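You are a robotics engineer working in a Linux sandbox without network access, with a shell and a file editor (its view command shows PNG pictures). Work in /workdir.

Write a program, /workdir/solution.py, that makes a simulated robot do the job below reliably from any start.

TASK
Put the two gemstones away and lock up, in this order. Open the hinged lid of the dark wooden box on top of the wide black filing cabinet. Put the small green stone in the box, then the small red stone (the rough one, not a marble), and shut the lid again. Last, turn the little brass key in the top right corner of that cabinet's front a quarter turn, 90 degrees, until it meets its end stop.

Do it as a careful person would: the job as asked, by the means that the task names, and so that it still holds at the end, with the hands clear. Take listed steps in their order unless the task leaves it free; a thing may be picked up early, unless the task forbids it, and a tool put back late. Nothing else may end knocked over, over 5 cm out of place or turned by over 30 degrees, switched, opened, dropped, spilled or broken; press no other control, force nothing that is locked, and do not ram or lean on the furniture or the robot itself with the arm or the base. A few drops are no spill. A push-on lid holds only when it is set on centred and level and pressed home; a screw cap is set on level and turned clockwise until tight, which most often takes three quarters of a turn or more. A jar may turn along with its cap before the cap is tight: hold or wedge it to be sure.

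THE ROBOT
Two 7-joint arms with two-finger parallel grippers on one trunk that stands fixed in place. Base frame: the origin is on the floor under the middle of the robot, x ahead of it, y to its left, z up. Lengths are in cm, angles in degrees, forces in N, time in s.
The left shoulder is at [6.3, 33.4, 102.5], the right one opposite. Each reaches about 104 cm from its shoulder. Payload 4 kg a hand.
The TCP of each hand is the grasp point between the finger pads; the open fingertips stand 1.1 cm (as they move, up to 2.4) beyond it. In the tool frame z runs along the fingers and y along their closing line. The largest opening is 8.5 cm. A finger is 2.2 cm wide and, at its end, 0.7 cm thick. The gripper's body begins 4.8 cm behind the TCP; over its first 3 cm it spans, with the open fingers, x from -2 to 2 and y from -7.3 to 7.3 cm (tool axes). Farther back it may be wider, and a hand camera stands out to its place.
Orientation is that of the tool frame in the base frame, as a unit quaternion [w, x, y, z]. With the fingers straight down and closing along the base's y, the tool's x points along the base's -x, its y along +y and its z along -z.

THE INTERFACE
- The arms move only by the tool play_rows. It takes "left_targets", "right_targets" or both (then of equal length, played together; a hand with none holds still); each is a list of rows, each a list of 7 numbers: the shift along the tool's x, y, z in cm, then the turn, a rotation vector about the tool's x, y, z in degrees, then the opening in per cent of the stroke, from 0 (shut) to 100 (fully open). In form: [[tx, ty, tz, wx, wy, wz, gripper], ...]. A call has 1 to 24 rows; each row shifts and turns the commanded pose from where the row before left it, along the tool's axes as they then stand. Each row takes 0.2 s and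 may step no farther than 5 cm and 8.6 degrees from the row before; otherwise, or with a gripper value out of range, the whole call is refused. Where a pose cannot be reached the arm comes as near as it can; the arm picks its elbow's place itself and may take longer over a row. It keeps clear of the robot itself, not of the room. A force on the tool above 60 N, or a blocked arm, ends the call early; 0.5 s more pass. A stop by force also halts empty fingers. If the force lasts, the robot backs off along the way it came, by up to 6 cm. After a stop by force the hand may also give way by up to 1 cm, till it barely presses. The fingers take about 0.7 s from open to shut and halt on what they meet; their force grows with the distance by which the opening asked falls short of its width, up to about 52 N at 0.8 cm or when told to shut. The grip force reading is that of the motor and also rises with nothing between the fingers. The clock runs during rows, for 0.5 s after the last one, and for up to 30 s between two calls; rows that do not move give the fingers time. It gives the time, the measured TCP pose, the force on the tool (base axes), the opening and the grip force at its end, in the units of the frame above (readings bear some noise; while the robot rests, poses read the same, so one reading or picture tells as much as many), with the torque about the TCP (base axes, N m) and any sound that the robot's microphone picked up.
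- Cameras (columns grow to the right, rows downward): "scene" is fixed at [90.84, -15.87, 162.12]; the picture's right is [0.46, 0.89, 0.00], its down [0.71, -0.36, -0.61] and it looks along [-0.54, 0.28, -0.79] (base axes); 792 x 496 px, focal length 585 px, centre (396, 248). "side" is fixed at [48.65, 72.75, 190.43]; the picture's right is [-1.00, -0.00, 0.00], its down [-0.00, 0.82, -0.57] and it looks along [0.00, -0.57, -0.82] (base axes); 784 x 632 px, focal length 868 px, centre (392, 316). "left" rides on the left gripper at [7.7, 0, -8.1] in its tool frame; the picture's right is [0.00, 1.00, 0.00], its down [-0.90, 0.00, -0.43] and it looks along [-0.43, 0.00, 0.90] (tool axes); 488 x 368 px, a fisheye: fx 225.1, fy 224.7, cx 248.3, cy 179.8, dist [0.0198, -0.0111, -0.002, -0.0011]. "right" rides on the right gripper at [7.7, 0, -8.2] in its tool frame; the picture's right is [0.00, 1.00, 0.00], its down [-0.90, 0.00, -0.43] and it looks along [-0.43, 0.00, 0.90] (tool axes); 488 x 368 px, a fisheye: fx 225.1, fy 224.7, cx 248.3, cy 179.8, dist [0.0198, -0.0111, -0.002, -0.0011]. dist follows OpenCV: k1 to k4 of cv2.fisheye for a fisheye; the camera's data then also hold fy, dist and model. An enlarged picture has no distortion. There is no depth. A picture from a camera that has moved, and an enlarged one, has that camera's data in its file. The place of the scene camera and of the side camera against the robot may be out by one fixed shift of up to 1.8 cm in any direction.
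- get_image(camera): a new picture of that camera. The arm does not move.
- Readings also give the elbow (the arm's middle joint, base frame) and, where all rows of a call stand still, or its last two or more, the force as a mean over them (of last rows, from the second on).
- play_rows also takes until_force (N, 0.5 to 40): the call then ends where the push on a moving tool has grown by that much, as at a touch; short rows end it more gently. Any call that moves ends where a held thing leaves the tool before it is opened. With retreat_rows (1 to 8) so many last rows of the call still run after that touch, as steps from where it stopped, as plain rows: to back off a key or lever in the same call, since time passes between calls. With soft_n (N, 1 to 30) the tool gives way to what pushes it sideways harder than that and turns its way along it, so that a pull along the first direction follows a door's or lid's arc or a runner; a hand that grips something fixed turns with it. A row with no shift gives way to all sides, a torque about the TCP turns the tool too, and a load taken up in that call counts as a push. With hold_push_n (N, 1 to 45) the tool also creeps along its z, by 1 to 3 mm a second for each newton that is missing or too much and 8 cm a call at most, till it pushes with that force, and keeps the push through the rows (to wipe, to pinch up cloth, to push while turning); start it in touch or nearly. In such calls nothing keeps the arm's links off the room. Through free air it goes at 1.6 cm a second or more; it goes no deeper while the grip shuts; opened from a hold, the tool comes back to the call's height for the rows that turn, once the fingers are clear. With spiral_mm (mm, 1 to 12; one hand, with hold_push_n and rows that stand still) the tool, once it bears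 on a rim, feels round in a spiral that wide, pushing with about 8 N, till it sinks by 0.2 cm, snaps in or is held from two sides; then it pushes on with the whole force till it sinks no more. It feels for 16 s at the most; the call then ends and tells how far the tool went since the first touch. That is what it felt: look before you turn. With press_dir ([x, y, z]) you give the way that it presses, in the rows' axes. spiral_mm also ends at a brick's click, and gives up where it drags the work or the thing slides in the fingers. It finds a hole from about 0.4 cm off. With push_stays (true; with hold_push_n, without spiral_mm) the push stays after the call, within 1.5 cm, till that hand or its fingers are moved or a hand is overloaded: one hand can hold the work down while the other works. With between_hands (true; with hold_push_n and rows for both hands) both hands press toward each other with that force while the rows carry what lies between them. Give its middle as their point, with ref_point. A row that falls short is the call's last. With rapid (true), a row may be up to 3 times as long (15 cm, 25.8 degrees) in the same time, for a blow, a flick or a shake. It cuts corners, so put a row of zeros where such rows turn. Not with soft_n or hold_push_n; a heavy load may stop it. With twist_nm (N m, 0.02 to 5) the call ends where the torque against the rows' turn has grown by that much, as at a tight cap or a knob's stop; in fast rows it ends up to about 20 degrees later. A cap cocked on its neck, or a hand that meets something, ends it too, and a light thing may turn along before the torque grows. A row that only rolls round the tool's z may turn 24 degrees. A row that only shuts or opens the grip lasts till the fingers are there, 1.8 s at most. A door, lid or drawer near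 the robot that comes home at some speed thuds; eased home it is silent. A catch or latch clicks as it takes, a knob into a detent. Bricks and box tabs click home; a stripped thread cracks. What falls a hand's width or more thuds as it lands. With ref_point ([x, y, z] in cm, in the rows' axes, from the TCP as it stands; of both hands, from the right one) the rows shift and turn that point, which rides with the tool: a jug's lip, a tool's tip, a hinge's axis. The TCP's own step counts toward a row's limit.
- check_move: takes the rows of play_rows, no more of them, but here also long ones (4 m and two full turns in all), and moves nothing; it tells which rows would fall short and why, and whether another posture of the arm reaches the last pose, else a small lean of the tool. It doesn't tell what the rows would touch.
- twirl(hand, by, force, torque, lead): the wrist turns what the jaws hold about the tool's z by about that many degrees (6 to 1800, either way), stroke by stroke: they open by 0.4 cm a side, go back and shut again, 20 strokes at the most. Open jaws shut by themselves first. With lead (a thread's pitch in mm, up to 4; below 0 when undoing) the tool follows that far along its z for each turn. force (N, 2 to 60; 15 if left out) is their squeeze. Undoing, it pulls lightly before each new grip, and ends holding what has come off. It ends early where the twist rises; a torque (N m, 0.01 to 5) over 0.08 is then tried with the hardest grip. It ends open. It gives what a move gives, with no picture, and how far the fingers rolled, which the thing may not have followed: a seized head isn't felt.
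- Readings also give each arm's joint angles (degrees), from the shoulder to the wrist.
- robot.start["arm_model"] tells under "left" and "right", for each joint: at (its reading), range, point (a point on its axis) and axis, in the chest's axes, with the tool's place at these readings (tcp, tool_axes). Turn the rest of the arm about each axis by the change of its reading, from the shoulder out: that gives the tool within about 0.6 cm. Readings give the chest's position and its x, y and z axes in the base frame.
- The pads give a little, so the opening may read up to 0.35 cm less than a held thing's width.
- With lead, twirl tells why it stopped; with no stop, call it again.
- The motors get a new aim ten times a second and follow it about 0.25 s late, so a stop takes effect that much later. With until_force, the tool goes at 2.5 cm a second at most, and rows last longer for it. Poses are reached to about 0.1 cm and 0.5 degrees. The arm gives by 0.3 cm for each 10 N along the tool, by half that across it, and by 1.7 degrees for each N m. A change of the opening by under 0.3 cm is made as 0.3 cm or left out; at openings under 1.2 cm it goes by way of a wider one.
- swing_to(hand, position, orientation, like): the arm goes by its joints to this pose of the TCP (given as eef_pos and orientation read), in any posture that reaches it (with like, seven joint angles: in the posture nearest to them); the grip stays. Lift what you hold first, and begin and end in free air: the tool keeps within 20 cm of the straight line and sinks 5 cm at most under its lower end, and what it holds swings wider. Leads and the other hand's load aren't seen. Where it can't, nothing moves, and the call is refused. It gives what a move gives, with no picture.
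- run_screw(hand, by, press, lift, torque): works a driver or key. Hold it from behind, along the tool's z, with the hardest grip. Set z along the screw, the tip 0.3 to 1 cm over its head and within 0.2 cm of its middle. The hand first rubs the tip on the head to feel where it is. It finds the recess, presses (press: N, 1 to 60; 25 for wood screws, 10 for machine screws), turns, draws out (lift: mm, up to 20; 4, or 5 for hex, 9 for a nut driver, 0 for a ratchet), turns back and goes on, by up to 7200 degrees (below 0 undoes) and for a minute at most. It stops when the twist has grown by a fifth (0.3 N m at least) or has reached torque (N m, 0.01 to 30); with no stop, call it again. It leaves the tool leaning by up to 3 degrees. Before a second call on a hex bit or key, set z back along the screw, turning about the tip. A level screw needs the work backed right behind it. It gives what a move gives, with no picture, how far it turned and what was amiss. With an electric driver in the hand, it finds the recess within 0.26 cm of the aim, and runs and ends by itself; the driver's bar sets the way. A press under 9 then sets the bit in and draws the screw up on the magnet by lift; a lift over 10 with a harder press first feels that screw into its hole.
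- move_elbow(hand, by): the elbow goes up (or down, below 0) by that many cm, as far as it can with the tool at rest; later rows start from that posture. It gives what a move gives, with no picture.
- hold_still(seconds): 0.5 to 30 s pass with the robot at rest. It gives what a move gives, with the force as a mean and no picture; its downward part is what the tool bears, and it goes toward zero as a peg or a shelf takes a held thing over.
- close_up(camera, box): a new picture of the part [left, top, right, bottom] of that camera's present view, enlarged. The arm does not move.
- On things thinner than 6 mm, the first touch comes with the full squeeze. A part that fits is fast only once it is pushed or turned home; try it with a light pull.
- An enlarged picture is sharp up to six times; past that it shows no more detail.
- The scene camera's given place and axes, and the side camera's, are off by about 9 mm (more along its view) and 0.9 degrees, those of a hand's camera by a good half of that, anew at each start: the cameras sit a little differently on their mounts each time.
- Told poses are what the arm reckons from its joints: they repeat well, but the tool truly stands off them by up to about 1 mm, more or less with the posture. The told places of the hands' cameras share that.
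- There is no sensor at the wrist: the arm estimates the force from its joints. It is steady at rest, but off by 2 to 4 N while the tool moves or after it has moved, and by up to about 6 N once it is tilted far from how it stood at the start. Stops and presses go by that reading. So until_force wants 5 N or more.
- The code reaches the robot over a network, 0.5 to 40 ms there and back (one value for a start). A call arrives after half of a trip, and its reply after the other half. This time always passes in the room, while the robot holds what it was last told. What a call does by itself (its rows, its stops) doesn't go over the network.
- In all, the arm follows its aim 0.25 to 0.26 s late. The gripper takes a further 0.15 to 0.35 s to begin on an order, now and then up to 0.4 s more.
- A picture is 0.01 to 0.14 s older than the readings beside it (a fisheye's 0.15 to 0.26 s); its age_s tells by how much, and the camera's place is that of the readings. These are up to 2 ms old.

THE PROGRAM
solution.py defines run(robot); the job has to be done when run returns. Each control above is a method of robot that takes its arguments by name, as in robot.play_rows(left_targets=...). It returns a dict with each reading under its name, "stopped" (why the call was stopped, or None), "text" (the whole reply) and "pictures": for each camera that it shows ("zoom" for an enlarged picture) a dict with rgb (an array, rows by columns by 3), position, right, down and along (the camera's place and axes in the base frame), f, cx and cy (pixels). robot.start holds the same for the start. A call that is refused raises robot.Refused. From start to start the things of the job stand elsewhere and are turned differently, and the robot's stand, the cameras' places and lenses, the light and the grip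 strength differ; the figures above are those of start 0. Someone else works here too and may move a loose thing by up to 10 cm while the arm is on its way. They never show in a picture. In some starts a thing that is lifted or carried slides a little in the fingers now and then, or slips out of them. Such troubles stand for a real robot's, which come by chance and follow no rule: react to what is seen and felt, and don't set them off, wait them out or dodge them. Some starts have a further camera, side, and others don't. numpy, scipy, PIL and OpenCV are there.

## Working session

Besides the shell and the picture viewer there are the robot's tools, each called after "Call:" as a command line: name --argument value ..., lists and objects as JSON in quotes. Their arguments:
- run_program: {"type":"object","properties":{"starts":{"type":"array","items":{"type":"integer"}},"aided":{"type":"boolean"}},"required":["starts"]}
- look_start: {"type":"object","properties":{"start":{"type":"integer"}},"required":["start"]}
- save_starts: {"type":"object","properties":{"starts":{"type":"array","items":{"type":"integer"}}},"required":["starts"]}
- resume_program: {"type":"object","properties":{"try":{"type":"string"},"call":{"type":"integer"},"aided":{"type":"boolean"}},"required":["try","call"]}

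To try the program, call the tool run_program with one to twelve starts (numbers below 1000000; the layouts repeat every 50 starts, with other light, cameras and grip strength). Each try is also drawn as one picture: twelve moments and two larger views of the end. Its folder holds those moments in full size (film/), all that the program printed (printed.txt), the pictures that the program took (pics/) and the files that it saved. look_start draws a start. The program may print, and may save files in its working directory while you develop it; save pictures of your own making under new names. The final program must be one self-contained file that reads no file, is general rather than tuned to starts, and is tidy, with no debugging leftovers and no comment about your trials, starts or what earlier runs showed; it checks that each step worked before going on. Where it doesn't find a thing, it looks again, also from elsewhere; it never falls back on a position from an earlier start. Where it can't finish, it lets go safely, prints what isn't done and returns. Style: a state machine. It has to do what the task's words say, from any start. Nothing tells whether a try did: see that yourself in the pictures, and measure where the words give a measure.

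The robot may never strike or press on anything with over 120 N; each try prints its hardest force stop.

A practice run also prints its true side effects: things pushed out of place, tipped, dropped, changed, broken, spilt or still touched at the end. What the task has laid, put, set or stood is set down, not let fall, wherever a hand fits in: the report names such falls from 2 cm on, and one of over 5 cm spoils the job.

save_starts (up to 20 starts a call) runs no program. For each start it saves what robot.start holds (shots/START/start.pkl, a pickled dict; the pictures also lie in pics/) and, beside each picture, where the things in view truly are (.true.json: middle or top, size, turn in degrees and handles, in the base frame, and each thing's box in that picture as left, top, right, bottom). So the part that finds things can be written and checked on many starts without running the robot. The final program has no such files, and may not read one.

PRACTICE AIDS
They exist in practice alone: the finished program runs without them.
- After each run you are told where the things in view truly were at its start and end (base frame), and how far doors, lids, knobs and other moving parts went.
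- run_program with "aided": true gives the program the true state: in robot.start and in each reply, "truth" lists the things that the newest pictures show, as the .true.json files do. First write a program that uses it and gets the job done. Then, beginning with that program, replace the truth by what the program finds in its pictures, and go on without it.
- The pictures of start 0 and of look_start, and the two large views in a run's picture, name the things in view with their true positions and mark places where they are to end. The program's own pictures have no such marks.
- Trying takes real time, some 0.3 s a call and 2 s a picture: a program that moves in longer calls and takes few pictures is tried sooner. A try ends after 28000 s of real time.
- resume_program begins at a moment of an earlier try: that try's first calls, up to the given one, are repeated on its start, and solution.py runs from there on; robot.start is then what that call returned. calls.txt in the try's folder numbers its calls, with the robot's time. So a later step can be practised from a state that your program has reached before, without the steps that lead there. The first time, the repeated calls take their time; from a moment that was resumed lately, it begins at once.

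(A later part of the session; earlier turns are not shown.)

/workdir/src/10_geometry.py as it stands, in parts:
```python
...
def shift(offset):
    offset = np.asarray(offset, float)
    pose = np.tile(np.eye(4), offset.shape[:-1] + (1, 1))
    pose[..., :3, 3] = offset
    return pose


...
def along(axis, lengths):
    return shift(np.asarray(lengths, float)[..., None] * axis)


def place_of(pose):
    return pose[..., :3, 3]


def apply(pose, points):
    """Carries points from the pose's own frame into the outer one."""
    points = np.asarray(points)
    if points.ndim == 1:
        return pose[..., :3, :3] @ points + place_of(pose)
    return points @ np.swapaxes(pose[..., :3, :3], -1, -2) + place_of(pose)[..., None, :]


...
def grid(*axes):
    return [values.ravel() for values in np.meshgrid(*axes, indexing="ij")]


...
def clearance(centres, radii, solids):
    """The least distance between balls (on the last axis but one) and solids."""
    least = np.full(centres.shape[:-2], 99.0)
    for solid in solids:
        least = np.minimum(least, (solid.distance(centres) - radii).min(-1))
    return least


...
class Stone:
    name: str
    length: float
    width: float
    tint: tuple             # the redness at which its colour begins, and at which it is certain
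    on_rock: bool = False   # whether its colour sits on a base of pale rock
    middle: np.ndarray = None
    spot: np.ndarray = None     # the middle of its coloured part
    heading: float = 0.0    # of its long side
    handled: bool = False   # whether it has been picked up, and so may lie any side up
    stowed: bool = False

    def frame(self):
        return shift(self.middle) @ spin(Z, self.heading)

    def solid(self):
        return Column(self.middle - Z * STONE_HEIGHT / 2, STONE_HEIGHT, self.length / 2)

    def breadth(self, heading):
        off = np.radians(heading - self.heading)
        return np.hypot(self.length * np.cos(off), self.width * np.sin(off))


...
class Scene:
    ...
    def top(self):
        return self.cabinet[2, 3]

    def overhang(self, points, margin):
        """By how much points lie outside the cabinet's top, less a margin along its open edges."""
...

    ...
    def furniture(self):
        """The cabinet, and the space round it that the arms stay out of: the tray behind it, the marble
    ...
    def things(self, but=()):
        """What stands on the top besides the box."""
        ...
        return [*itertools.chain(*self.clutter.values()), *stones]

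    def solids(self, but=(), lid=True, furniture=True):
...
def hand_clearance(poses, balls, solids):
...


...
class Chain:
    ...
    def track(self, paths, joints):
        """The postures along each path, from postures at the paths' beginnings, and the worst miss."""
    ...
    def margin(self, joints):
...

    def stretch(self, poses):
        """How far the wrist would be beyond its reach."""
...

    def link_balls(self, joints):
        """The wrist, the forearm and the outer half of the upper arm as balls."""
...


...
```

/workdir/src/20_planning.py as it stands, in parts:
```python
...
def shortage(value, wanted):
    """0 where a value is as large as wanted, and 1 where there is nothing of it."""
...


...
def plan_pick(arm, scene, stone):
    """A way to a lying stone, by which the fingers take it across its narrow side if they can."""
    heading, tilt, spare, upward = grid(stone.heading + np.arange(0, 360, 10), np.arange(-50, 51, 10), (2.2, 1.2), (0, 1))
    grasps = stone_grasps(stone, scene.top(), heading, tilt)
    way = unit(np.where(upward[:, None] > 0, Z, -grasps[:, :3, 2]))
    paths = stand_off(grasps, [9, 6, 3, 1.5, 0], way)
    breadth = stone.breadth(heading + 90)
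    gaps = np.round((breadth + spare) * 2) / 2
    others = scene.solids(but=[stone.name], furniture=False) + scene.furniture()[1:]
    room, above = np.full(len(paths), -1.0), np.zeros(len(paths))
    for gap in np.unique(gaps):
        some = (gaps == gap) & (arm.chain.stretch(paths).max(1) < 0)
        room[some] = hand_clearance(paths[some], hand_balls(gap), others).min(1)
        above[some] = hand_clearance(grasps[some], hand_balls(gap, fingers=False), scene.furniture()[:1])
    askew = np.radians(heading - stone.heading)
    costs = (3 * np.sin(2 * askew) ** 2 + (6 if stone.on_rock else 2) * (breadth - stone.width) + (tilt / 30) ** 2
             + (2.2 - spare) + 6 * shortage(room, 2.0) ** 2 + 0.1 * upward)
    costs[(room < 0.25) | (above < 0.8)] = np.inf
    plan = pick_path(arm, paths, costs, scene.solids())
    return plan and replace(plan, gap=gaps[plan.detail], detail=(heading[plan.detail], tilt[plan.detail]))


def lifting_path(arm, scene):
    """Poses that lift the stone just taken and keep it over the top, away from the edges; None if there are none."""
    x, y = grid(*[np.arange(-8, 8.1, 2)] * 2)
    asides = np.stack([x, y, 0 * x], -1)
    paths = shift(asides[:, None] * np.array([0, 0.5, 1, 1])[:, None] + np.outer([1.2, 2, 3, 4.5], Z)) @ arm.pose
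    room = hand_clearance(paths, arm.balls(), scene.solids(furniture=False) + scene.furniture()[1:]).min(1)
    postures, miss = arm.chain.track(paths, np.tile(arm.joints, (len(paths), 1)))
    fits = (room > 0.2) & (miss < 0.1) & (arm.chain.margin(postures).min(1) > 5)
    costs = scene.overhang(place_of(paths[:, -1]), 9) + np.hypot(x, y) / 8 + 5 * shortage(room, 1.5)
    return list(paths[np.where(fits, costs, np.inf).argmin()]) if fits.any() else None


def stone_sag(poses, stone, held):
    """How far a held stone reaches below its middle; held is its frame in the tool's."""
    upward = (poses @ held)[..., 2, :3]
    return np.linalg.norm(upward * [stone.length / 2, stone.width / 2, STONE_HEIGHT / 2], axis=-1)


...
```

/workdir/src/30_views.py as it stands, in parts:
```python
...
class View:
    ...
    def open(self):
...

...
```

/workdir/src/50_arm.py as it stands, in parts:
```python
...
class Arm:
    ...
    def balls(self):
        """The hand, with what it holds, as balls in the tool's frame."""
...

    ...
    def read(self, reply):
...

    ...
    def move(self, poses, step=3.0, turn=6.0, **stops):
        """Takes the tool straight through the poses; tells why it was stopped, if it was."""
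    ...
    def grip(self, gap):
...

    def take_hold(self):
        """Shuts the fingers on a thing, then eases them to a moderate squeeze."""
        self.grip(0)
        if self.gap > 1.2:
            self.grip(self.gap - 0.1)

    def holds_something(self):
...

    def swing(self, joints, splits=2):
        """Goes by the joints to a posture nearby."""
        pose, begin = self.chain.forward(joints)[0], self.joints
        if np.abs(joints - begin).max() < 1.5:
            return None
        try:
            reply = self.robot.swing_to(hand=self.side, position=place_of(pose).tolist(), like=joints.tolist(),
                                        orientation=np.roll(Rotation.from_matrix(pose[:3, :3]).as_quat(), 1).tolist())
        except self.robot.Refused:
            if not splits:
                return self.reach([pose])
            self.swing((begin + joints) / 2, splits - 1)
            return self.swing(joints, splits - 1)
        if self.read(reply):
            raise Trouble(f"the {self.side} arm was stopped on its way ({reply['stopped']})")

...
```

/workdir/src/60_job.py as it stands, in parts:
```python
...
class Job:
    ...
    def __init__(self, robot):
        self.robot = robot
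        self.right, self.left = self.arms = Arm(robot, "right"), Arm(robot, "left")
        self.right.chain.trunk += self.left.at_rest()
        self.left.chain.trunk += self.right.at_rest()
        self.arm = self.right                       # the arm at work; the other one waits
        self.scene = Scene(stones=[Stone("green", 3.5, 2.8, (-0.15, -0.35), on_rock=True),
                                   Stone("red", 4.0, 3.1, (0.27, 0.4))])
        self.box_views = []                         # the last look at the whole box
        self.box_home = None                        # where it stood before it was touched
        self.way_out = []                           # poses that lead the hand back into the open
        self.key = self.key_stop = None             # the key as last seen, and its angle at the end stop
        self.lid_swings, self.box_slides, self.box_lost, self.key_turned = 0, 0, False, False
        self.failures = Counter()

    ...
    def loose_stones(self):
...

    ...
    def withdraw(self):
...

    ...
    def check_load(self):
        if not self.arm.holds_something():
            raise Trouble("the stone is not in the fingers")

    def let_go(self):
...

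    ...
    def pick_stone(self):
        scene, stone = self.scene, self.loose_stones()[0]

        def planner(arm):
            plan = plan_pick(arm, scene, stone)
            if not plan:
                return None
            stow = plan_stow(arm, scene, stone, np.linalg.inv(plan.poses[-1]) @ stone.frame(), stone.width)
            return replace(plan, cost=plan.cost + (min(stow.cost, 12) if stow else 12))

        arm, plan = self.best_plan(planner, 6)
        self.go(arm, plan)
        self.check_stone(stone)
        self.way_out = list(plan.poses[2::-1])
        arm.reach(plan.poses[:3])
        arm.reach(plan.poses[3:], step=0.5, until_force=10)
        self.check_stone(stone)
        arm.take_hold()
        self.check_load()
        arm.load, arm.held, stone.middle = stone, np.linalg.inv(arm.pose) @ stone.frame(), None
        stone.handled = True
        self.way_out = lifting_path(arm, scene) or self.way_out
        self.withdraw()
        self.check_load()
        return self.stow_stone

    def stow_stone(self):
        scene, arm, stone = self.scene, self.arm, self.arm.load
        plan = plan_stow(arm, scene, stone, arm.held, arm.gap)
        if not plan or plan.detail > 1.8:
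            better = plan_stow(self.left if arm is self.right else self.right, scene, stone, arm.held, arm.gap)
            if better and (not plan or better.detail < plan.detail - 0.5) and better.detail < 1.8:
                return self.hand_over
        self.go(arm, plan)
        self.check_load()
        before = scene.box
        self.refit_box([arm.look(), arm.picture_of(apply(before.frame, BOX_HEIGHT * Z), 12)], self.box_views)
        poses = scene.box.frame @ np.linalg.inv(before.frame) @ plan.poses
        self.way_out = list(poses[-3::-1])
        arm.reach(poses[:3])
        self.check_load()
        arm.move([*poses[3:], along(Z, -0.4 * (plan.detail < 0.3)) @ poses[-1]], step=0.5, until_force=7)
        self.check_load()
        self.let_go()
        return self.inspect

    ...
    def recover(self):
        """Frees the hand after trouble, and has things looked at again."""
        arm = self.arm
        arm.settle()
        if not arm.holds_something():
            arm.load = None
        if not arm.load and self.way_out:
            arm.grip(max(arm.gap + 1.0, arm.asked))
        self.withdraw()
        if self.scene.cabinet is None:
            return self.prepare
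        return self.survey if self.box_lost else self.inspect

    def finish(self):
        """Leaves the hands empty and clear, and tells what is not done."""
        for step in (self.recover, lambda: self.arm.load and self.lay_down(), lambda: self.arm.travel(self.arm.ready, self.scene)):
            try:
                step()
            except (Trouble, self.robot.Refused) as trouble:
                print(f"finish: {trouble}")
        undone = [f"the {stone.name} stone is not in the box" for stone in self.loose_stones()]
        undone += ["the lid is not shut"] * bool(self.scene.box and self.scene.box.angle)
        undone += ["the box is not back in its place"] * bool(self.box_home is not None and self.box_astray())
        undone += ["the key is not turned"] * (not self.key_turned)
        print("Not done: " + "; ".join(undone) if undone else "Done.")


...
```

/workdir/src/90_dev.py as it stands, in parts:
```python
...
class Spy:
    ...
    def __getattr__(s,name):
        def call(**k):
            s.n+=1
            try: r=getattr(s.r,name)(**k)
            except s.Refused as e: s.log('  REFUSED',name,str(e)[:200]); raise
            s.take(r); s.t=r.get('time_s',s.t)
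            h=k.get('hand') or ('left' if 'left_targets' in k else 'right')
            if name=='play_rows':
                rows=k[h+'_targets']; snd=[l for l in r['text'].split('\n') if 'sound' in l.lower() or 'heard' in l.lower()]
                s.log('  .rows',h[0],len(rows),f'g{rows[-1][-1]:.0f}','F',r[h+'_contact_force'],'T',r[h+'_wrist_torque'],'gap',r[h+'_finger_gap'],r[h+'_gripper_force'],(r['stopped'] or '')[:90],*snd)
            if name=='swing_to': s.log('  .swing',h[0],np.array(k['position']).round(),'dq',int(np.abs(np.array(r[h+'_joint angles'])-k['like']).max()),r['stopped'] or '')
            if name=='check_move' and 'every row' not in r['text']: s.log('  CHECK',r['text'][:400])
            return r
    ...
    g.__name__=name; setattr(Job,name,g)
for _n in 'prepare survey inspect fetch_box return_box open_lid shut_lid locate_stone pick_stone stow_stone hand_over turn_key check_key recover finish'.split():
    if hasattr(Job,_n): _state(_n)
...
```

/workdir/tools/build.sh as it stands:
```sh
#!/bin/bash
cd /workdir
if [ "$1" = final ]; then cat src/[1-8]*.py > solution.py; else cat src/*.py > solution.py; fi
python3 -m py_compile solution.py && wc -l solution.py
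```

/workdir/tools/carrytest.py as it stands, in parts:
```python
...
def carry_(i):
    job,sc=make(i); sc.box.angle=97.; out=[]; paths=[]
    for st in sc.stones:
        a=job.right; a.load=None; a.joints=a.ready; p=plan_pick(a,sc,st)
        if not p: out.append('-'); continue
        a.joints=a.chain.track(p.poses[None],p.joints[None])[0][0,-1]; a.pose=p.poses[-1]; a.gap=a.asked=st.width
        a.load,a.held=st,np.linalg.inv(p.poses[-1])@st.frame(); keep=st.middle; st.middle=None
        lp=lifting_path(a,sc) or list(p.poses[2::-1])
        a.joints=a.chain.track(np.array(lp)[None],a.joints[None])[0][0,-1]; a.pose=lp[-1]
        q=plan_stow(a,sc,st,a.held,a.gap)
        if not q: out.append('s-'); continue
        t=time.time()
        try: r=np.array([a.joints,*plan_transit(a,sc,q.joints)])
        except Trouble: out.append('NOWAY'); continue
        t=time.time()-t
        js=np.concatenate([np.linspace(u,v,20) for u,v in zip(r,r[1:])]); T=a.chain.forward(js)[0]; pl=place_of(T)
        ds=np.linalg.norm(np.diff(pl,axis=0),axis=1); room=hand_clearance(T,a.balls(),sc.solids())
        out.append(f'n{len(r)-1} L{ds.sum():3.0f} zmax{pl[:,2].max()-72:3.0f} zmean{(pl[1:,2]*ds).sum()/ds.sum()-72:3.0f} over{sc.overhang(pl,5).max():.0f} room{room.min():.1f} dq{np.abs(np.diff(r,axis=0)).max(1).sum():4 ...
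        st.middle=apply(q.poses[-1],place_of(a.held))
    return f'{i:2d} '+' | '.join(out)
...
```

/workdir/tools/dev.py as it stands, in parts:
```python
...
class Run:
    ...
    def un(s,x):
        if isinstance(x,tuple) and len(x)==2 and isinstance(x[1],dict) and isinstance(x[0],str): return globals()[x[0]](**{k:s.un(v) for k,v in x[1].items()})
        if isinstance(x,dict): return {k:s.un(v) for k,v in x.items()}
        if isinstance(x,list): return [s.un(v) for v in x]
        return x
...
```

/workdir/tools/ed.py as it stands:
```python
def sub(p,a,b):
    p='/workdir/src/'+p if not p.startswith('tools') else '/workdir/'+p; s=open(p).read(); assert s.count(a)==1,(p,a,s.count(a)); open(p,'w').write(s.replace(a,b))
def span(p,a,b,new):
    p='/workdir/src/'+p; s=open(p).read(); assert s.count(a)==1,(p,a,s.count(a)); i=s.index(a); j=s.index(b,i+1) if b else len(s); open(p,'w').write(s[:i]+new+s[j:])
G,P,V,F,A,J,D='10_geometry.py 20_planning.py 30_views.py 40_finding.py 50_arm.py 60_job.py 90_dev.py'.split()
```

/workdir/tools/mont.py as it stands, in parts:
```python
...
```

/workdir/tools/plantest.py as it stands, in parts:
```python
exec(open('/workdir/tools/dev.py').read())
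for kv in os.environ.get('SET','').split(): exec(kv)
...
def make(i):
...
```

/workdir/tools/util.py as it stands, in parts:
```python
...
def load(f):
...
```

Call:
run_program --starts '[6,14,52,53,0,1,4,7]' --aided true

```text
start 6: the program ran to its end; ended at 286 s after 182 calls; force stops 0; side effects: none; picture: runs/014_start6/film.png
truly, at the start (base frame, cm): keepsake box lid middle [66.4, 1.0, 82.8], turned to -0.0 degrees (shut 0.0, open 100.0); malachite stone middle [52.4, 3.1, 72.9], turned 118.0 degrees; keepsake box middle [66.4, 1.0, 77.0], turned 83.0 degrees; jasper stone middle [63.9, 16.4, 72.9], turned 151.0 degrees; filing cabinet key middle [48.9, -8.5, 70.1], turned to -0.0 degrees (shut 0.0, open 90.0)
truly, at the end (base frame, cm): keepsake box lid middle [57.9, 1.9, 89.0], turned to 97.4 degrees (shut 0.0, open 100.0); malachite stone middle [52.3, 3.1, 72.9], turned 110.0 degrees; keepsake box middle [66.4, 1.0, 77.0], turned 83.0 degrees; jasper stone middle [63.9, 16.4, 72.9], turned 151.0 degrees; filing cabinet key middle [48.9, -8.5, 70.1], turned to -0.0 degrees (shut 0.0, open 90.0); marble middle [55.9, 31.0, 73.2], turned 0.0 degrees; marble middle [55.9, 29.0, 73.2], turned 0.0 degrees
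truly, parts that move: keepsake box lid turns from 0 (shut) to 100 (open) degrees: -0 at the start, -0 to 97.5 on the way, 97.4 at the end; filing cabinet key turns from 0 (shut) to 90 (open) degrees: -0 at the start, -0 to -0 on the way, -0 at the end; wide filing cabinet upper drawer slides from 0 (shut) to 496 (open) mm: 0 at the start, 0 to 0 on the way, 0 at the end
pick_stone: the stone is not in the fingers
pick_stone: the stone is not in the fingers
pick_stone: the stone is not in the fingers
pick_stone: the stone is not in the fingers
pick_stone: the stone is not in the fingers
Not done: the green stone is not in the box; the red stone is not in the box; the lid is not shut; the key is not turned

start 14: the program ran to its end; ended at 440 s after 276 calls; force stops 0; side effects: none; picture: runs/014_start14/film.png
truly, at the start (base frame, cm): keepsake box lid middle [85.6, -10.0, 82.8], turned to -0.0 degrees (shut 0.0, open 100.0); malachite stone middle [57.8, 9.5, 72.9], turned 6.0 degrees; keepsake box middle [85.6, -10.0, 77.0], turned 96.0 degrees; jasper stone middle [62.8, 6.7, 72.9], turned -82.0 degrees; filing cabinet key middle [53.9, -13.5, 70.1], turned to -0.0 degrees (shut 0.0, open 90.0)
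truly, at the end (base frame, cm): keepsake box lid middle [84.7, -9.6, 82.8], turned to -0.0 degrees (shut 0.0, open 100.0); malachite stone middle [85.8, -6.9, 73.7], turned -139.0 degrees; keepsake box middle [84.6, -9.6, 77.0], turned 95.0 degrees; jasper stone middle [86.9, -11.0, 73.7], turned 135.0 degrees; filing cabinet key middle [53.9, -13.5, 70.1], turned to 90.0 degrees (shut 0.0, open 90.0)
truly, parts that move: keepsake box lid turns from 0 (shut) to 100 (open) degrees: -0 at the start, -0 to 97.6 on the way, -0 at the end; filing cabinet key turns from 0 (shut) to 90 (open) degrees: -0 at the start, -0 to 90 on the way, 90 at the end; wide filing cabinet upper drawer slides from 0 (shut) to 496 (open) mm: 0 at the start, 0 to 0 on the way, 0 at the end
pick_stone: the stone is not in the fingers
pick_stone: the stone is not in the fingers
pick_stone: the stone is not in the fingers
stow_stone: the stone is not in the fingers
Done.

start 52: the program ran to its end; ended at 257 s after 167 calls; force stops 1, the hardest at 60 N; side effects: none; picture: runs/014_start52/film.png
truly, at the start (base frame, cm): keepsake box lid middle [57.1, -5.4, 82.8], turned to -0.0 degrees (shut 0.0, open 100.0); malachite stone middle [57.2, 4.6, 72.9], turned 2.0 degrees; keepsake box middle [57.1, -5.4, 77.0], turned -178.0 degrees; jasper stone middle [69.3, -1.7, 72.9], turned 0.0 degrees; filing cabinet key middle [48.9, -13.5, 70.1], turned to -0.0 degrees (shut 0.0, open 90.0); marble middle [55.9, 24.0, 73.2], turned 0.0 degrees; marble middle [55.9, 26.0, 73.2], turned 0.0 degrees; marble middle [57.7, 25.0, 73.2], turned 0.0 degrees; small dish middle [56.5, 25.0, 72.9], turned 0.0 degrees
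truly, at the end (base frame, cm): keepsake box lid middle [57.4, -14.0, 89.0], turned to 97.3 degrees (shut 0.0, open 100.0); malachite stone middle [57.9, 4.7, 72.9], turned 13.0 degrees; keepsake box middle [57.2, -5.4, 77.0], turned -178.0 degrees; jasper stone middle [69.3, -1.7, 72.9], turned 0.0 degrees; filing cabinet key middle [48.9, -13.5, 70.1], turned to -0.0 degrees (shut 0.0, open 90.0)
truly, parts that move: keepsake box lid turns from 0 (shut) to 100 (open) degrees: -0 at the start, -0 to 97.3 on the way, 97.3 at the end; filing cabinet key turns from 0 (shut) to 90 (open) degrees: -0 at the start, -0 to -0 on the way, -0 at the end; wide filing cabinet upper drawer slides from 0 (shut) to 496 (open) mm: 0 at the start, 0 to 0 on the way, 0 at the end
pick_stone: the stone is not in the fingers
pick_stone: the stone is not in the fingers
pick_stone: the stone is not in the fingers
pick_stone: the stone is not in the fingers
pick_stone: the stone is not in the fingers
Not done: the green stone is not in the box; the red stone is not in the box; the lid is not shut; the key is not turned

start 53: the program ran to its end; ended at 279 s after 180 calls; force stops 0; side effects: keepsake box was pushed out of place; picture: runs/014_start53/film.png
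truly, at the start (base frame, cm): keepsake box lid middle [90.3, -10.8, 82.8], turned to -0.0 degrees (shut 0.0, open 100.0); malachite stone middle [60.5, 0.5, 72.9], turned 66.0 degrees; keepsake box middle [90.3, -10.8, 77.0], turned -124.0 degrees; jasper stone middle [69.5, -3.7, 72.9], turned -73.0 degrees; filing cabinet key middle [53.9, -13.5, 70.1], turned to -0.0 degrees (shut 0.0, open 90.0)
truly, at the end (base frame, cm): keepsake box lid middle [92.1, -15.6, 89.0], turned to 95.6 degrees (shut 0.0, open 100.0); malachite stone middle [60.6, 0.6, 72.9], turned 64.0 degrees; keepsake box middle [85.1, -10.9, 77.0], turned -124.0 degrees; jasper stone middle [69.5, -3.7, 72.9], turned -73.0 degrees; filing cabinet key middle [53.9, -13.5, 70.1], turned to -0.0 degrees (shut 0.0, open 90.0)
truly, parts that move: keepsake box lid turns from 0 (shut) to 100 (open) degrees: -0 at the start, -0 to 95.6 on the way, 95.6 at the end; filing cabinet key turns from 0 (shut) to 90 (open) degrees: -0 at the start, -0 to -0 on the way, -0 at the end; wide filing cabinet upper drawer slides from 0 (shut) to 496 (open) mm: 0 at the start, 0 to 0 on the way, 0 at the end
pick_stone: the stone is not in the fingers
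pick_stone: the stone is not in the fingers
pick_stone: the stone is not in the fingers
pick_stone: the stone is not in the fingers
pick_stone: the stone is not in the fingers
Not done: the green stone is not in the box; the red stone is not in the box; the lid is not shut; the box is not back in its place; the key is not turned

start 0: the program ran to its end; ended at 335 s after 221 calls; force stops 0; side effects: none; picture: runs/014_start0/film.png
truly, at the start (base frame, cm): keepsake box lid middle [65.2, 1.2, 82.8], turned to -0.0 degrees (shut 0.0, open 100.0); malachite stone middle [61.2, 18.2, 72.9], turned -66.0 degrees; keepsake box middle [65.2, 1.2, 77.0], turned 13.0 degrees; jasper stone middle [74.3, 19.9, 72.9], turned 22.0 degrees; filing cabinet key middle [53.9, -8.5, 70.1], turned to -0.0 degrees (shut 0.0, open 90.0)
truly, at the end (base frame, cm): keepsake box lid middle [62.9, 9.6, 89.0], turned to 96.8 degrees (shut 0.0, open 100.0); malachite stone middle [66.7, 18.9, 73.2], turned -3.0 degrees; keepsake box middle [64.9, 1.3, 77.0], turned 13.0 degrees; jasper stone middle [74.3, 19.9, 72.9], turned 22.0 degrees; filing cabinet key middle [53.9, -8.5, 70.1], turned to -0.0 degrees (shut 0.0, open 90.0)
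truly, parts that move: keepsake box lid turns from 0 (shut) to 100 (open) degrees: -0 at the start, -0 to 96.8 on the way, 96.8 at the end; filing cabinet key turns from 0 (shut) to 90 (open) degrees: -0 at the start, -0 to -0 on the way, -0 at the end; wide filing cabinet upper drawer slides from 0 (shut) to 496 (open) mm: 0 at the start, 0 to 0 on the way, 0 at the end
pick_stone: the stone is not in the fingers
pick_stone: the stone is not in the fingers
pick_stone: the stone is not in the fingers
pick_stone: the stone is not in the fingers
stow_stone: the stone is not in the fingers
pick_stone: the stone is not in the fingers
Not done: the green stone is not in the box; the red stone is not in the box; the lid is not shut; the key is not turned

start 1: the program ran to its end; ended at 250 s after 173 calls; force stops 0; side effects: none; picture: runs/014_start1/film.png
truly, at the start (base frame, cm): keepsake box lid middle [80.4, -10.3, 82.8], turned to -0.0 degrees (shut 0.0, open 100.0); malachite stone middle [63.7, 5.2, 72.9], turned 6.0 degrees; keepsake box middle [80.4, -10.3, 77.0], turned -161.0 degrees; jasper stone middle [69.0, 17.4, 72.9], turned -118.0 degrees; filing cabinet key middle [48.9, -13.5, 70.1], turned to -0.0 degrees (shut 0.0, open 90.0); marble middle [55.9, 24.0, 73.2], turned 0.0 degrees; marble middle [55.9, 26.0, 73.2], turned 0.0 degrees; marble middle [57.7, 25.0, 73.2], turned 0.0 degrees; small dish middle [56.5, 25.0, 72.9], turned 0.0 degrees
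truly, at the end (base frame, cm): keepsake box lid middle [83.1, -18.3, 89.0], turned to 96.5 degrees (shut 0.0, open 100.0); malachite stone middle [71.6, -0.8, 73.1], turned -8.0 degrees; keepsake box middle [80.4, -10.3, 77.0], turned -161.0 degrees; jasper stone middle [69.0, 17.4, 72.9], turned -118.0 degrees; filing cabinet key middle [48.9, -13.5, 70.1], turned to -0.0 degrees (shut 0.0, open 90.0)
truly, parts that move: keepsake box lid turns from 0 (shut) to 100 (open) degrees: -0 at the start, -0 to 96.5 on the way, 96.5 at the end; filing cabinet key turns from 0 (shut) to 90 (open) degrees: -0 at the start, -0 to -0 on the way, -0 at the end; wide filing cabinet upper drawer slides from 0 (shut) to 496 (open) mm: 0 at the start, 0 to 0 on the way, 0 at the end
pick_stone: the stone is not in the fingers
pick_stone: the stone is not in the fingers
pick_stone: the green stone is not where it was
pick_stone: the stone is not in the fingers
pick_stone: the stone is not in the fingers
Not done: the green stone is not in the box; the red stone is not in the box; the lid is not shut; the key is not turned

start 4: the program ran to its end; ended at 345 s after 215 calls; force stops 0; side effects: none; picture: runs/014_start4/film.png
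truly, at the start (base frame, cm): keepsake box lid middle [63.8, -11.7, 82.8], turned to -0.0 degrees (shut 0.0, open 100.0); malachite stone middle [71.2, 1.9, 72.9], turned -2.0 degrees; keepsake box middle [63.8, -11.7, 77.0], turned -81.0 degrees; jasper stone middle [76.7, 18.3, 72.9], turned 107.0 degrees; filing cabinet key middle [53.9, -13.5, 70.1], turned to -0.0 degrees (shut 0.0, open 90.0)
truly, at the end (base frame, cm): keepsake box lid middle [63.7, -11.4, 82.8], turned to -0.0 degrees (shut 0.0, open 100.0); malachite stone middle [66.5, -12.8, 73.8], turned -21.0 degrees; keepsake box middle [63.8, -11.4, 77.0], turned -82.0 degrees; jasper stone middle [62.9, -11.6, 73.6], turned -127.0 degrees; filing cabinet key middle [53.9, -13.5, 70.1], turned to 90.0 degrees (shut 0.0, open 90.0)
truly, parts that move: keepsake box lid turns from 0 (shut) to 100 (open) degrees: -0 at the start, -0 to 97.3 on the way, -0 at the end; filing cabinet key turns from 0 (shut) to 90 (open) degrees: -0 at the start, -0 to 90 on the way, 90 at the end; wide filing cabinet upper drawer slides from 0 (shut) to 496 (open) mm: 0 at the start, 0 to 0 on the way, 0 at the end; narrow filing cabinet top drawer slides from 0 (shut) to 368 (open) mm: 0 at the start, 0 to 0 on the way, 0 at the end
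pick_stone: the stone is not in the fingers
pick_stone: the red stone is not where it was
Done.

start 7: the program ran to its end; ended at 460 s after 293 calls; force stops 0; side effects: none; picture: runs/014_start7/film.png
truly, at the start (base frame, cm): keepsake box lid middle [81.2, -16.1, 82.8], turned to -0.0 degrees (shut 0.0, open 100.0); malachite stone middle [58.7, -9.9, 72.9], turned -30.0 degrees; keepsake box middle [81.2, -16.1, 77.0], turned -26.0 degrees; jasper stone middle [56.3, -3.8, 72.9], turned 113.0 degrees; filing cabinet key middle [48.9, -18.5, 70.1], turned to -0.0 degrees (shut 0.0, open 90.0); marble middle [55.9, 19.0, 73.2], turned 0.0 degrees; marble middle [55.9, 21.0, 73.2], turned 0.0 degrees; marble middle [57.7, 20.0, 73.2], turned 0.0 degrees; small dish middle [56.5, 20.0, 72.9], turned 0.0 degrees
truly, at the end (base frame, cm): keepsake box lid middle [81.3, -16.2, 82.8], turned to -0.0 degrees (shut 0.0, open 100.0); malachite stone middle [85.4, -13.0, 73.6], turned -178.0 degrees; keepsake box middle [81.4, -16.2, 77.0], turned -27.0 degrees; jasper stone middle [82.9, -15.5, 73.6], turned 16.0 degrees; filing cabinet key middle [48.9, -18.5, 70.1], turned to 90.0 degrees (shut 0.0, open 90.0)
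truly, parts that move: keepsake box lid turns from 0 (shut) to 100 (open) degrees: -0 at the start, -0 to 96.8 on the way, -0 at the end; filing cabinet key turns from 0 (shut) to 90 (open) degrees: -0 at the start, -0 to 90 on the way, 90 at the end; wide filing cabinet upper drawer slides from 0 (shut) to 496 (open) mm: 0 at the start, 0 to 0 on the way, 0 at the end; downlight switch turns from 0 (shut) to 50 (open) degrees: 50 at the start, 50 to 50 on the way, 50 at the end; fan speed dial turns from 0 (shut) to 120 (open) degrees: -0 at the start, -0 to -0 on the way, -0 at the end; fan light switch turns from 0 (shut) to 50 (open) degrees: 50 at the start, 50 to 50 on the way, 50 at the end
stow_stone: the stone is not in the fingers
pick_stone: the stone is not in the fingers
stow_stone: the stone is not in the fingers
pick_stone: the stone is not in the fingers
pick_stone: the stone is not in the fingers
pick_stone: the stone is not in the fingers
Done.
```

```bash
cd /workdir; for s in 6 14 52 53 0 1 4 7; do echo == $s; grep -A3 -E "\.rows . 1 g0 " runs/014_start$s/log.txt | grep -E "rows|TROUBLE" | sed -e 's/F \[.*gap/gap/' -e 's/  */ /g' -e 's/^ *[0-9.]* #[0-9]*//' -e 's/TROUBLE.*/T/' -e 's/\.rows r//' -e 's/stopped.*/STOP/' | tail -n +5 | tr '\n' '|' | cut -c1-900; echo; done; grep -B8 -A3 "60 N\|above" runs/014_start52/log.txt | sed -e 's/  */ /g' | cut -c1-250
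```

```text
== 6
  1 g0 gap 2.6 48.2 |  1 g29 gap 2.6 2.5 | T|  1 g0 gap 2.6 48.1 |  1 g29 gap 2.6 3.6 | T|  1 g0 gap 3.16 47.9 |  1 g36 gap 3.16 3.0 | T|  1 g0 gap 2.72 47.6 |  1 g31 gap 2.64 0.9 | T|  1 g0 gap 3.24 48.3 |  1 g37 gap 3.24 2.2 | T|

== 14
  1 g0 gap 2.64 50.9 |  1 g30 gap 2.64 1.8 | T|  1 g0 gap 2.61 50.4 |  1 g29 gap 2.61 2.6 | T|  1 g0 gap 2.61 50.6 |  1 g29 gap 2.61 1.3 | T|  1 g0 gap 2.55 50.8 |  1 g29 gap 2.61 2.3 |  6 g29 gap 2.61 2.5 |  1 g0 gap 3.13 51.0 |  1 g36 gap 3.16 3.8 |  4 g36 gap 3.16 4.1 |  1 g0 gap 0.23 46.2 |  24 g0 gap 0.41 47.6 |  1 g29 gap 2.49 0.0 |  3 g29 gap 2.49 0.0 |

== 52
  1 g0 gap 3.13 51.8 |  1 g36 gap 3.13 21.3 |  4 g36 gap 3.04 0.1 STOP| T|  1 g0 gap 3.15 52.3 |  1 g36 gap 3.09 0.0 | T|  1 g0 gap 3.15 52.4 |  1 g36 gap 3.15 3.3 | T|  1 g0 gap 3.13 52.6 |  1 g36 gap 3.04 0.5 | T|  1 g0 gap 3.15 51.1 |  1 g36 gap 3.13 26.0 |  4 g36 gap 2.73 0.1 STOP| T|

== 53
 .rows l 1 g0 gap 0.0 41.6 | .rows l 1 g100 gap 8.52 0.0 |  1 g0 gap 2.6 55.7 |  1 g29 gap 2.6 3.1 | T|  1 g0 gap 2.56 55.8 |  1 g29 gap 2.56 1.6 | T|  1 g0 gap 2.56 56.0 |  1 g29 gap 2.56 3.1 | T|  1 g0 gap 2.6 55.1 |  1 g29 gap 2.56 1.3 | T|  1 g0 gap 2.6 56.0 |  1 g29 gap 2.56 0.2 | T|

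== 0
 .rows l 1 g0 gap 0.0 41.9 | .rows l 1 g100 gap 8.52 0.0 |  1 g0 gap 2.57 52.1 |  1 g29 gap 2.57 2.1 | T|  1 g0 gap 2.57 51.5 |  1 g29 gap 2.57 1.3 | T|  1 g0 gap 2.6 52.0 |  1 g29 gap 2.6 1.6 | T|  1 g0 gap 2.57 52.1 |  1 g29 gap 2.57 2.1 | T| .rows l 1 g0 gap 2.81 51.8 | .rows l 1 g32 gap 2.87 17.5 | .rows l 4 g32 gap 3.67 0.2 STOP|  1 g0 gap 1.89 52.2 |  1 g21 gap 1.84 1.8 | T|

== 1
  1 g0 gap 2.56 52.6 |  1 g29 gap 2.59 27.7 |  4 g29 gap 2.48 0.1 STOP| T|  1 g0 gap 2.56 52.4 |  1 g29 gap 2.56 1.3 | T|  1 g0 gap 2.64 52.6 |  1 g30 gap 2.69 15.0 |  4 g30 gap 2.48 0.0 STOP| T|  1 g0 gap 1.84 52.3 |  1 g20 gap 1.84 2.7 | T|

== 4
  1 g0 gap 2.55 49.7 |  1 g29 gap 2.52 1.5 | T|  1 g0 gap 2.8 49.8 |  1 g32 gap 2.83 5.3 |  4 g32 gap 2.83 5.4 |  1 g0 gap 3.92 50.1 |  1 g45 gap 3.95 4.5 |  4 g45 gap 3.95 5.2 |  1 g0 gap 0.24 45.1 |  24 g0 gap 0.45 47.6 |  1 g29 gap 2.48 0.1 |  3 g29 gap 2.48 0.0 |

== 7
  1 g0 gap 2.6 45.6 |  1 g29 gap 2.68 17.3 |  4 g29 gap 2.97 1.2 STOP|  1 g0 gap 2.16 45.8 |  1 g24 gap 2.11 0.0 | T|  1 g0 gap 2.16 46.0 |  1 g24 gap 2.2 4.4 |  4 g24 gap 2.2 3.6 |  1 g0 gap 3.12 45.7 |  1 g35 gap 3.12 3.2 | T|  1 g0 gap 3.12 46.0 |  1 g35 gap 3.12 4.8 | T|  1 g0 gap 3.12 45.7 |  1 g35 gap 3.12 3.3 | T|  1 g0 gap 3.12 45.9 |  1 g35 gap 3.17 3.8 |  4 g35 gap 3.17 3.8 |  1 g0 gap 0.24 41.2 |  24 g0 gap 0.4 43.0 |  1 g29 gap 2.49 0.2 |  3 g29 gap 2.49 0.1 |

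 237.2 #152 .swing r [58. 5. 84.] dq 1 
 238.5 #153 .rows r 1 g65 F [0.2, 1.8, -0.9] T [-0.32, 0.17, 0.04] gap 5.48 0.0 
 239.6 #155 find_stone [41] [58.03 5.11 72.92] green true [58.0, 4.8, 72.9] 16.0 0.0s 
 240.7 #156 .rows r 3 g65 F [-0.6, 0.8, 0.9] T [-0.14, -0.06, 0.28] gap 5.48 0.1 
 242.6 #157 .rows r 7 g65 F [0.1, 0.4, -1.1] T [-0.02, 0.16, -0.06] gap 5.48 0.1 
 243.6 #159 find_stone [42] [58.03 4.86 72.92] green true [58.0, 4.8, 72.9] 16.0 0.0s 
 245.7 #160 .rows r 1 g0 F [-0.6, 0.3, 4.2] T [-0.16, 0.08, -0.04] gap 3.15 51.1 
 247.6 #161 .rows r 1 g36 F [-0.8, 0.1, 1.4] T [-0.02, 0.2, -0.03] gap 3.13 26.0 
 248.2 #162 .rows r 4 g36 F [0.2, 0.5, 1.1] T [-0.04, 0.13, 0.05] gap 2.73 0.1 stopped in row 1 (right hand): the force on the tool passed its limit at 60 N (the reading
 248.2 #162 TROUBLE the stone is not in the fingers
 248.2 #162 FINISH
 248.2 #162 RECOVER
```

```bash
cd /workdir; cat > /tmp/e.py <<'E'
exec(open('/workdir/tools/ed.py').read())
span(A,"    def take_hold(self):","    def swing(self, joints","")
sub(J,"if not self.arm.holds_something():\n            raise","if self.arm.gap < 1.2:\n            raise")
sub(J,"        if not arm.holds_something():\n            arm.load = None","""        if arm.load and arm.gap < 1.2:
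            arm.load.fell, arm.load = place_of(arm.pose)[2] - self.scene.top() > 4, None""")
span(J,"        arm.take_hold()\n","    def stow_stone",'''        arm.grip(stone.firm - 0.1)
        arm.held = np.linalg.inv(arm.pose) @ stone.frame()
        if arm.gap > stone.firm and self.stone_shifts < 3:
            return self.shift_stone
        arm.grip(0)
        self.check_load()
        arm.load, stone.middle, stone.handled = stone, None, True
        self.way_out = side_step(arm, scene, stone, 4.5, 0.0) or self.way_out
        self.withdraw()
        self.check_load()
        return self.stow_stone

    def shift_stone(self):
        """Slides a stone that sits askew in the fingers into the open, where it can be taken better."""
        arm, stone = self.arm, self.loose_stones()[0]
        self.stone_shifts += 1
        path = side_step(arm, self.scene, stone, 0.1, 8.0)
        if path:
            arm.move(path, step=1.0, until_force=12)
            self.way_out = [along(Z, 9) @ arm.pose]
            stone.middle = apply(arm.pose, place_of(arm.held)) - 0.1 * Z
        self.let_go()
        return self.locate_stone

''')
sub(J,"        self.lid_swings, self.box_slides, self.box_lost, self.key_turned = 0, 0, False, False\n","        self.lid_swings = self.box_slides = self.stone_shifts = 0\n        self.box_lost = self.key_turned = False\n")
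sub(J,'''Stone("green", 3.5, 2.8, (-0.15, -0.35), on_rock=True)''','''Stone("green", 3.5, 2.8, 2.9, (-0.15, -0.35), on_rock=True)''')
sub(J,'''Stone("red", 4.0, 3.1, (0.27, 0.4))''','''Stone("red", 4.0, 3.1, 4.2, (0.27, 0.4))''')
sub(J,'''        self.check_load()
        self.let_go()
        return self.inspect''','''        self.check_load()
        stone.fell = False
        self.let_go()
        return self.inspect''')
sub(J,'''        print("Not done: "''','''        undone += [f"the {stone.name} stone was not set down but slipped into the box"
                   for stone in self.scene.stones if stone.stowed and stone.fell]
        print("Not done: "''')
sub(G,"    width: float\n","    width: float\n    firm: float             # the widest opening at which it sits firmly in the fingers\n")
sub(G,"    stowed: bool = False\n","    fell: bool = False      # whether it has slipped out of the fingers since it was last set down\n    stowed: bool = False\n")
span(P,"def lifting_path(","def stone_sag",'''def side_step(arm, scene, stone, lift, space):
    """Poses that lift the stone just taken and move it away from the top's edges, and to where it has this
    much space round it; None if there are none."""
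    x, y = grid(*[np.arange(-10, 10.1, 2)] * 2)
    asides = np.stack([x, y, 0 * x], -1)[:, None] * np.array([0, 0.25, 0.5, 0.75, 1, 1])[:, None]
    paths = shift(asides + np.outer([0.25, 0.35, 0.45, 0.55, 0.65, 1], lift * Z)) @ arm.pose
    others = scene.solids(but=[stone.name], furniture=False) + scene.furniture()[1:]
    room = hand_clearance(paths, arm.balls(), others).min(1)
    free = clearance(apply(paths, place_of(arm.held))[..., None, :], 0.0, others)
    postures, miss = arm.chain.track(paths, np.tile(arm.joints, (len(paths), 1)))
    fits = (room > 0.2) & (free.min(1) > free[:, 0].clip(0, 2.5) - 0.1) & (miss < 0.1) & (arm.chain.margin(postures).min(1) > 5)
    costs = (scene.overhang(place_of(paths[:, -1]), 7) + np.hypot(x, y) / 8 + 5 * shortage(room, 1.5)
             + np.maximum(space - free[:, -1], 0))
    return list(paths[np.where(fits, costs, np.inf).argmin()]) if fits.any() else None


''')
sub(D,"pick_stone stow_stone","pick_stone shift_stone stow_stone")
sub(D,"(r['stopped'] or '')[:90]","(r['stopped'] or '')[:150]")
sub('tools/carrytest.py',"lifting_path(a,sc)","side_step(a,sc,st,4.5,0.)")
sub('tools/dev.py',"return globals()[x[0]](**{k:s.un(v) for k,v in x[1].items()})","return globals()[x[0]](**({'firm':2.9} if x[0]=='Stone' else {})|{k:s.un(v) for k,v in x[1].items()})")
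E
python3 /tmp/e.py; cat > /tmp/t.py <<'E'
exec(open('/workdir/tools/plantest.py').read().split("if __name__")[0])
for i in range(40):
    job,sc=make(i); sc.box.angle=97.; st=sc.stones[0]; a=job.right; p=plan_pick(a,sc,st)
    if not p: print(i,'none'); continue
    off=(p.detail[0]-st.heading+90)%180-90
    if abs(off)<15: continue
    a.joints=a.chain.track(p.poses[None],p.joints[None])[0][0,-1]; a.pose=p.poses[-1]; a.gap=a.asked=3.3
    a.held=np.linalg.inv(a.pose)@st.frame(); path=side_step(a,sc,st,.1,8.)
    old=st.middle; st.middle=apply(path[-1],place_of(a.held)); a.joints=a.ready; q=plan_pick(a,sc,st)
    print(i,f'off{off:.0f} c{p.cost:.1f} moved',st.middle-old,f'then off{(q.detail[0]-st.heading+90)%180-90:.0f} c{q.cost:.1f}')
E
OMP_NUM_THREADS=1 python3 /tmp/t.py; tools/build.sh
```

```text
0 off70 c6.2 moved [ 2.  -0.   0.1] then off70 c6.4
2 off-90 c5.4 moved [2.  6.  0.1] then off0 c0.8
4 off-20 c5.3 moved [-0.   2.   0.1] then off-10 c1.7
8 off-20 c6.3 moved [-8.   6.   0.1] then off-10 c1.7
15 off-90 c5.6 moved [ 0.  -0.   0.1] then off-90 c5.6
16 off-90 c6.8 moved [0.  0.  0.1] then off-90 c6.8
20 off30 c5.6 moved [ 2.  -2.   0.1] then off30 c5.6
31 off-20 c3.2 moved [0.  2.  0.1] then off-20 c3.5
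36 off-90 c5.1 moved [ 0.  -4.   0.1] then off10 c2.0
39 off-30 c6.0 moved [-2.   0.   0.1] then off-20 c4.2
2176 solution.py
```

```bash
cd /workdir; cat > /tmp/e.py <<'E'
exec(open('/workdir/tools/ed.py').read())
sub(P,"    free = clearance(apply(paths, place_of(arm.held))[..., None, :], 0.0, others)\n","    middles = apply(paths, place_of(arm.held))[..., None, :]\n    free, above = clearance(middles, 0.0, others), clearance(middles[:, -1] + np.outer([0, 8, 16], Z), 0.0, others)\n")
sub(P,"np.maximum(space - free[:, -1], 0))","0.6 * np.maximum(space - above, 0))")
sub(J,"stone, 0.1, 8.0)","stone, 0.1, 13.0)")
E
python3 /tmp/e.py; sed -i 's/\.1,8\.)/.1,13.)/; s/    print(i,f.off{off/    print(i,"local",sc.box.body().local(old).round(),"cab",(old-place_of(sc.cabinet)).round(),"yaw",st.heading,f'"'"'off{off/' /tmp/t.py;  OMP_NUM_THREADS=1 python3 /tmp/t.py
```

```text
0 local [-17.  -0.  -4.] cab [ 5. 31.  1.] yaw -66.0 off70 c6.2 moved [ 2.  -0.   0.1] then off70 c6.4
2 local [10. -0. -4.] cab [ 6. 22.  1.] yaw 2.0 off-90 c5.4 moved [2.  6.  0.1] then off0 c0.8
4 local [ -9. -12.  -4.] cab [15. 20.  1.] yaw -2.0 off-20 c5.3 moved [-6.   6.   0.1] then off0 c0.8
8 local [ 3. 15. -4.] cab [18. 23.  1.] yaw -114.0 off-20 c6.3 moved [-8.   6.   0.1] then off-10 c1.7
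15 local [-21.   9.  -4.] cab [14. 33.  1.] yaw -62.0 off-90 c5.6 moved [ 0.  -0.   0.1] then off-90 c5.6
16 local [  2. -32.  -4.] cab [19. 38.  1.] yaw 110.0 off-90 c6.8 moved [ 0.  -2.   0.1] then off-90 c6.8
20 local [-13.  14.  -4.] cab [ 8. 33.  1.] yaw 116.0 off30 c5.6 moved [ 2.  -2.   0.1] then off30 c5.6
31 local [ 13. -18.  -4.] cab [10. 29.  1.] yaw -57.0 off-20 c3.2 moved [-4.   0.   0.1] then off0 c1.4
36 local [-14. -15.  -4.] cab [ 2. 35.  1.] yaw 137.0 off-90 c5.1 moved [ 0.  -4.   0.1] then off10 c2.0
39 local [-17.  -8.  -4.] cab [21. 26.  1.] yaw -140.0 off-30 c6.0 moved [-6.   4.   0.1] then off0 c1.1
```

```bash
cd /workdir; cat > /tmp/e.py <<'E'
exec(open('/workdir/tools/ed.py').read())
sub(P,"0.6 * np.maximum(space - above, 0))","0.6 * np.maximum(space - above, 0) + 0.3 * bool(space) * arm.chain.stretch(paths[:, -1]))")
sub(P,'''"""Poses that lift the stone just taken and move it away from the top's edges, and to where it has this
    much space round it; None if there are none."""''','''"""Poses that lift the stone just taken and move it away from the top's edges; with space, also into easy
    reach and that far from other things. None if there are none."""''')
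E
python3 /tmp/e.py;  OMP_NUM_THREADS=1 python3 /tmp/t.py; tools/build.sh
```

```text
0 local [-17.  -0.  -4.] cab [ 5. 31.  1.] yaw -66.0 off70 c6.2 moved [ 2.  -0.   0.1] then off70 c6.4
2 local [10. -0. -4.] cab [ 6. 22.  1.] yaw 2.0 off-90 c5.4 moved [2.  6.  0.1] then off0 c0.8
4 local [ -9. -12.  -4.] cab [15. 20.  1.] yaw -2.0 off-20 c5.3 moved [-6.   6.   0.1] then off0 c0.8
8 local [ 3. 15. -4.] cab [18. 23.  1.] yaw -114.0 off-20 c6.3 moved [-10.    6.    0.1] then off0 c1.2
15 local [-21.   9.  -4.] cab [14. 33.  1.] yaw -62.0 off-90 c5.6 moved [ 0.  -0.   0.1] then off-90 c5.6
16 local [  2. -32.  -4.] cab [19. 38.  1.] yaw 110.0 off-90 c6.8 moved [-10.  -10.    0.1] then off-10 c2.0
20 local [-13.  14.  -4.] cab [ 8. 33.  1.] yaw 116.0 off30 c5.6 moved [ 0.  -2.   0.1] then off30 c5.0
31 local [ 13. -18.  -4.] cab [10. 29.  1.] yaw -57.0 off-20 c3.2 moved [-4.   0.   0.1] then off0 c1.4
36 local [-14. -15.  -4.] cab [ 2. 35.  1.] yaw 137.0 off-90 c5.1 moved [ 0.  -4.   0.1] then off10 c2.0
39 local [-17.  -8.  -4.] cab [21. 26.  1.] yaw -140.0 off-30 c6.0 moved [-10.    2.    0.1] then off0 c0.8
2177 solution.py
```

```bash
cd /workdir; cat > /tmp/e.py <<'E'
exec(open('/workdir/tools/ed.py').read())
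sub(P,"(6 if stone.on_rock else 2) * (breadth - stone.width)","2 * (breadth - stone.width) + 9 * np.maximum(breadth - stone.firm, 0)")
sub(P,"""    room = hand_clearance(paths, arm.balls(), others).min(1)
    middles""","""    postures, miss = arm.chain.track(paths, np.tile(arm.joints, (len(paths), 1)))
    room = np.minimum(hand_clearance(paths, arm.balls(), others), clearance(*arm.chain.link_balls(postures), others)).min(1)
    middles""")
sub(P,"""    postures, miss = arm.chain.track(paths, np.tile(arm.joints, (len(paths), 1)))
    fits = (room > 0.2)""","""    fits = (room > 0.2)""")
E
python3 /tmp/e.py;  OMP_NUM_THREADS=1 python3 tools/plantest.py rest 0 2 15 16 20 36 39 8; tools/build.sh
```

```text
0 r:c7.0 t20 k40 s1.0 lift0.0 l:c0.8 t-10 k0 s0.9 lift0.0 || r:c4.2 t40 k-20 s0.9 lift0.0 t3
2 r:c8.0 t-10 k-90 s1.0 lift0.0 l:c7.6 t10 k-90 s1.1 lift0.0 || r:c1.8 t0 k0 s1.0 lift0.0 t3
15 r:c8.2 t20 k-90 s1.0 lift0.0 l:c0.7 t0 k0 s1.1 lift0.1 || r:c3.0 t10 k-90 s0.9 lift0.0 t3
16 r:c9.2 t-50 k-40 s0.8 lift0.0 l:c3.2 t-20 k-20 s0.9 lift0.0 || r:c2.6 t10 k-10 s1.0 lift0.0 t3
20 r:c5.7 t30 k30 s0.9 lift0.0 l:c1.0 t0 k0 s3.0 lift0.1 || r:c3.9 t40 k10 s0.8 lift0.0 t3
36 r:c6.0 t20 k20 s1.1 lift0.1 l:c3.1 t0 k-10 s1.3 lift0.1 || r:c7.9 t50 k-40 s1.0 lift0.0 l:c5.6 t20 k-50 s3.7 lift0.3 t4
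39 r:c5.8 t-50 k-20 s0.7 lift0.0 l:c5.2 t-10 k-20 s6.0 lift0.1 || r:c0.8 t0 k0 s2.6 lift0.5 t3
8 r:c6.0 t20 k-20 s1.2 lift0.0 l:c8.0 t20 k50 s5.3 lift0.5 || r:c4.5 t30 k70 s1.1 lift0.0 t3
2177 solution.py
```

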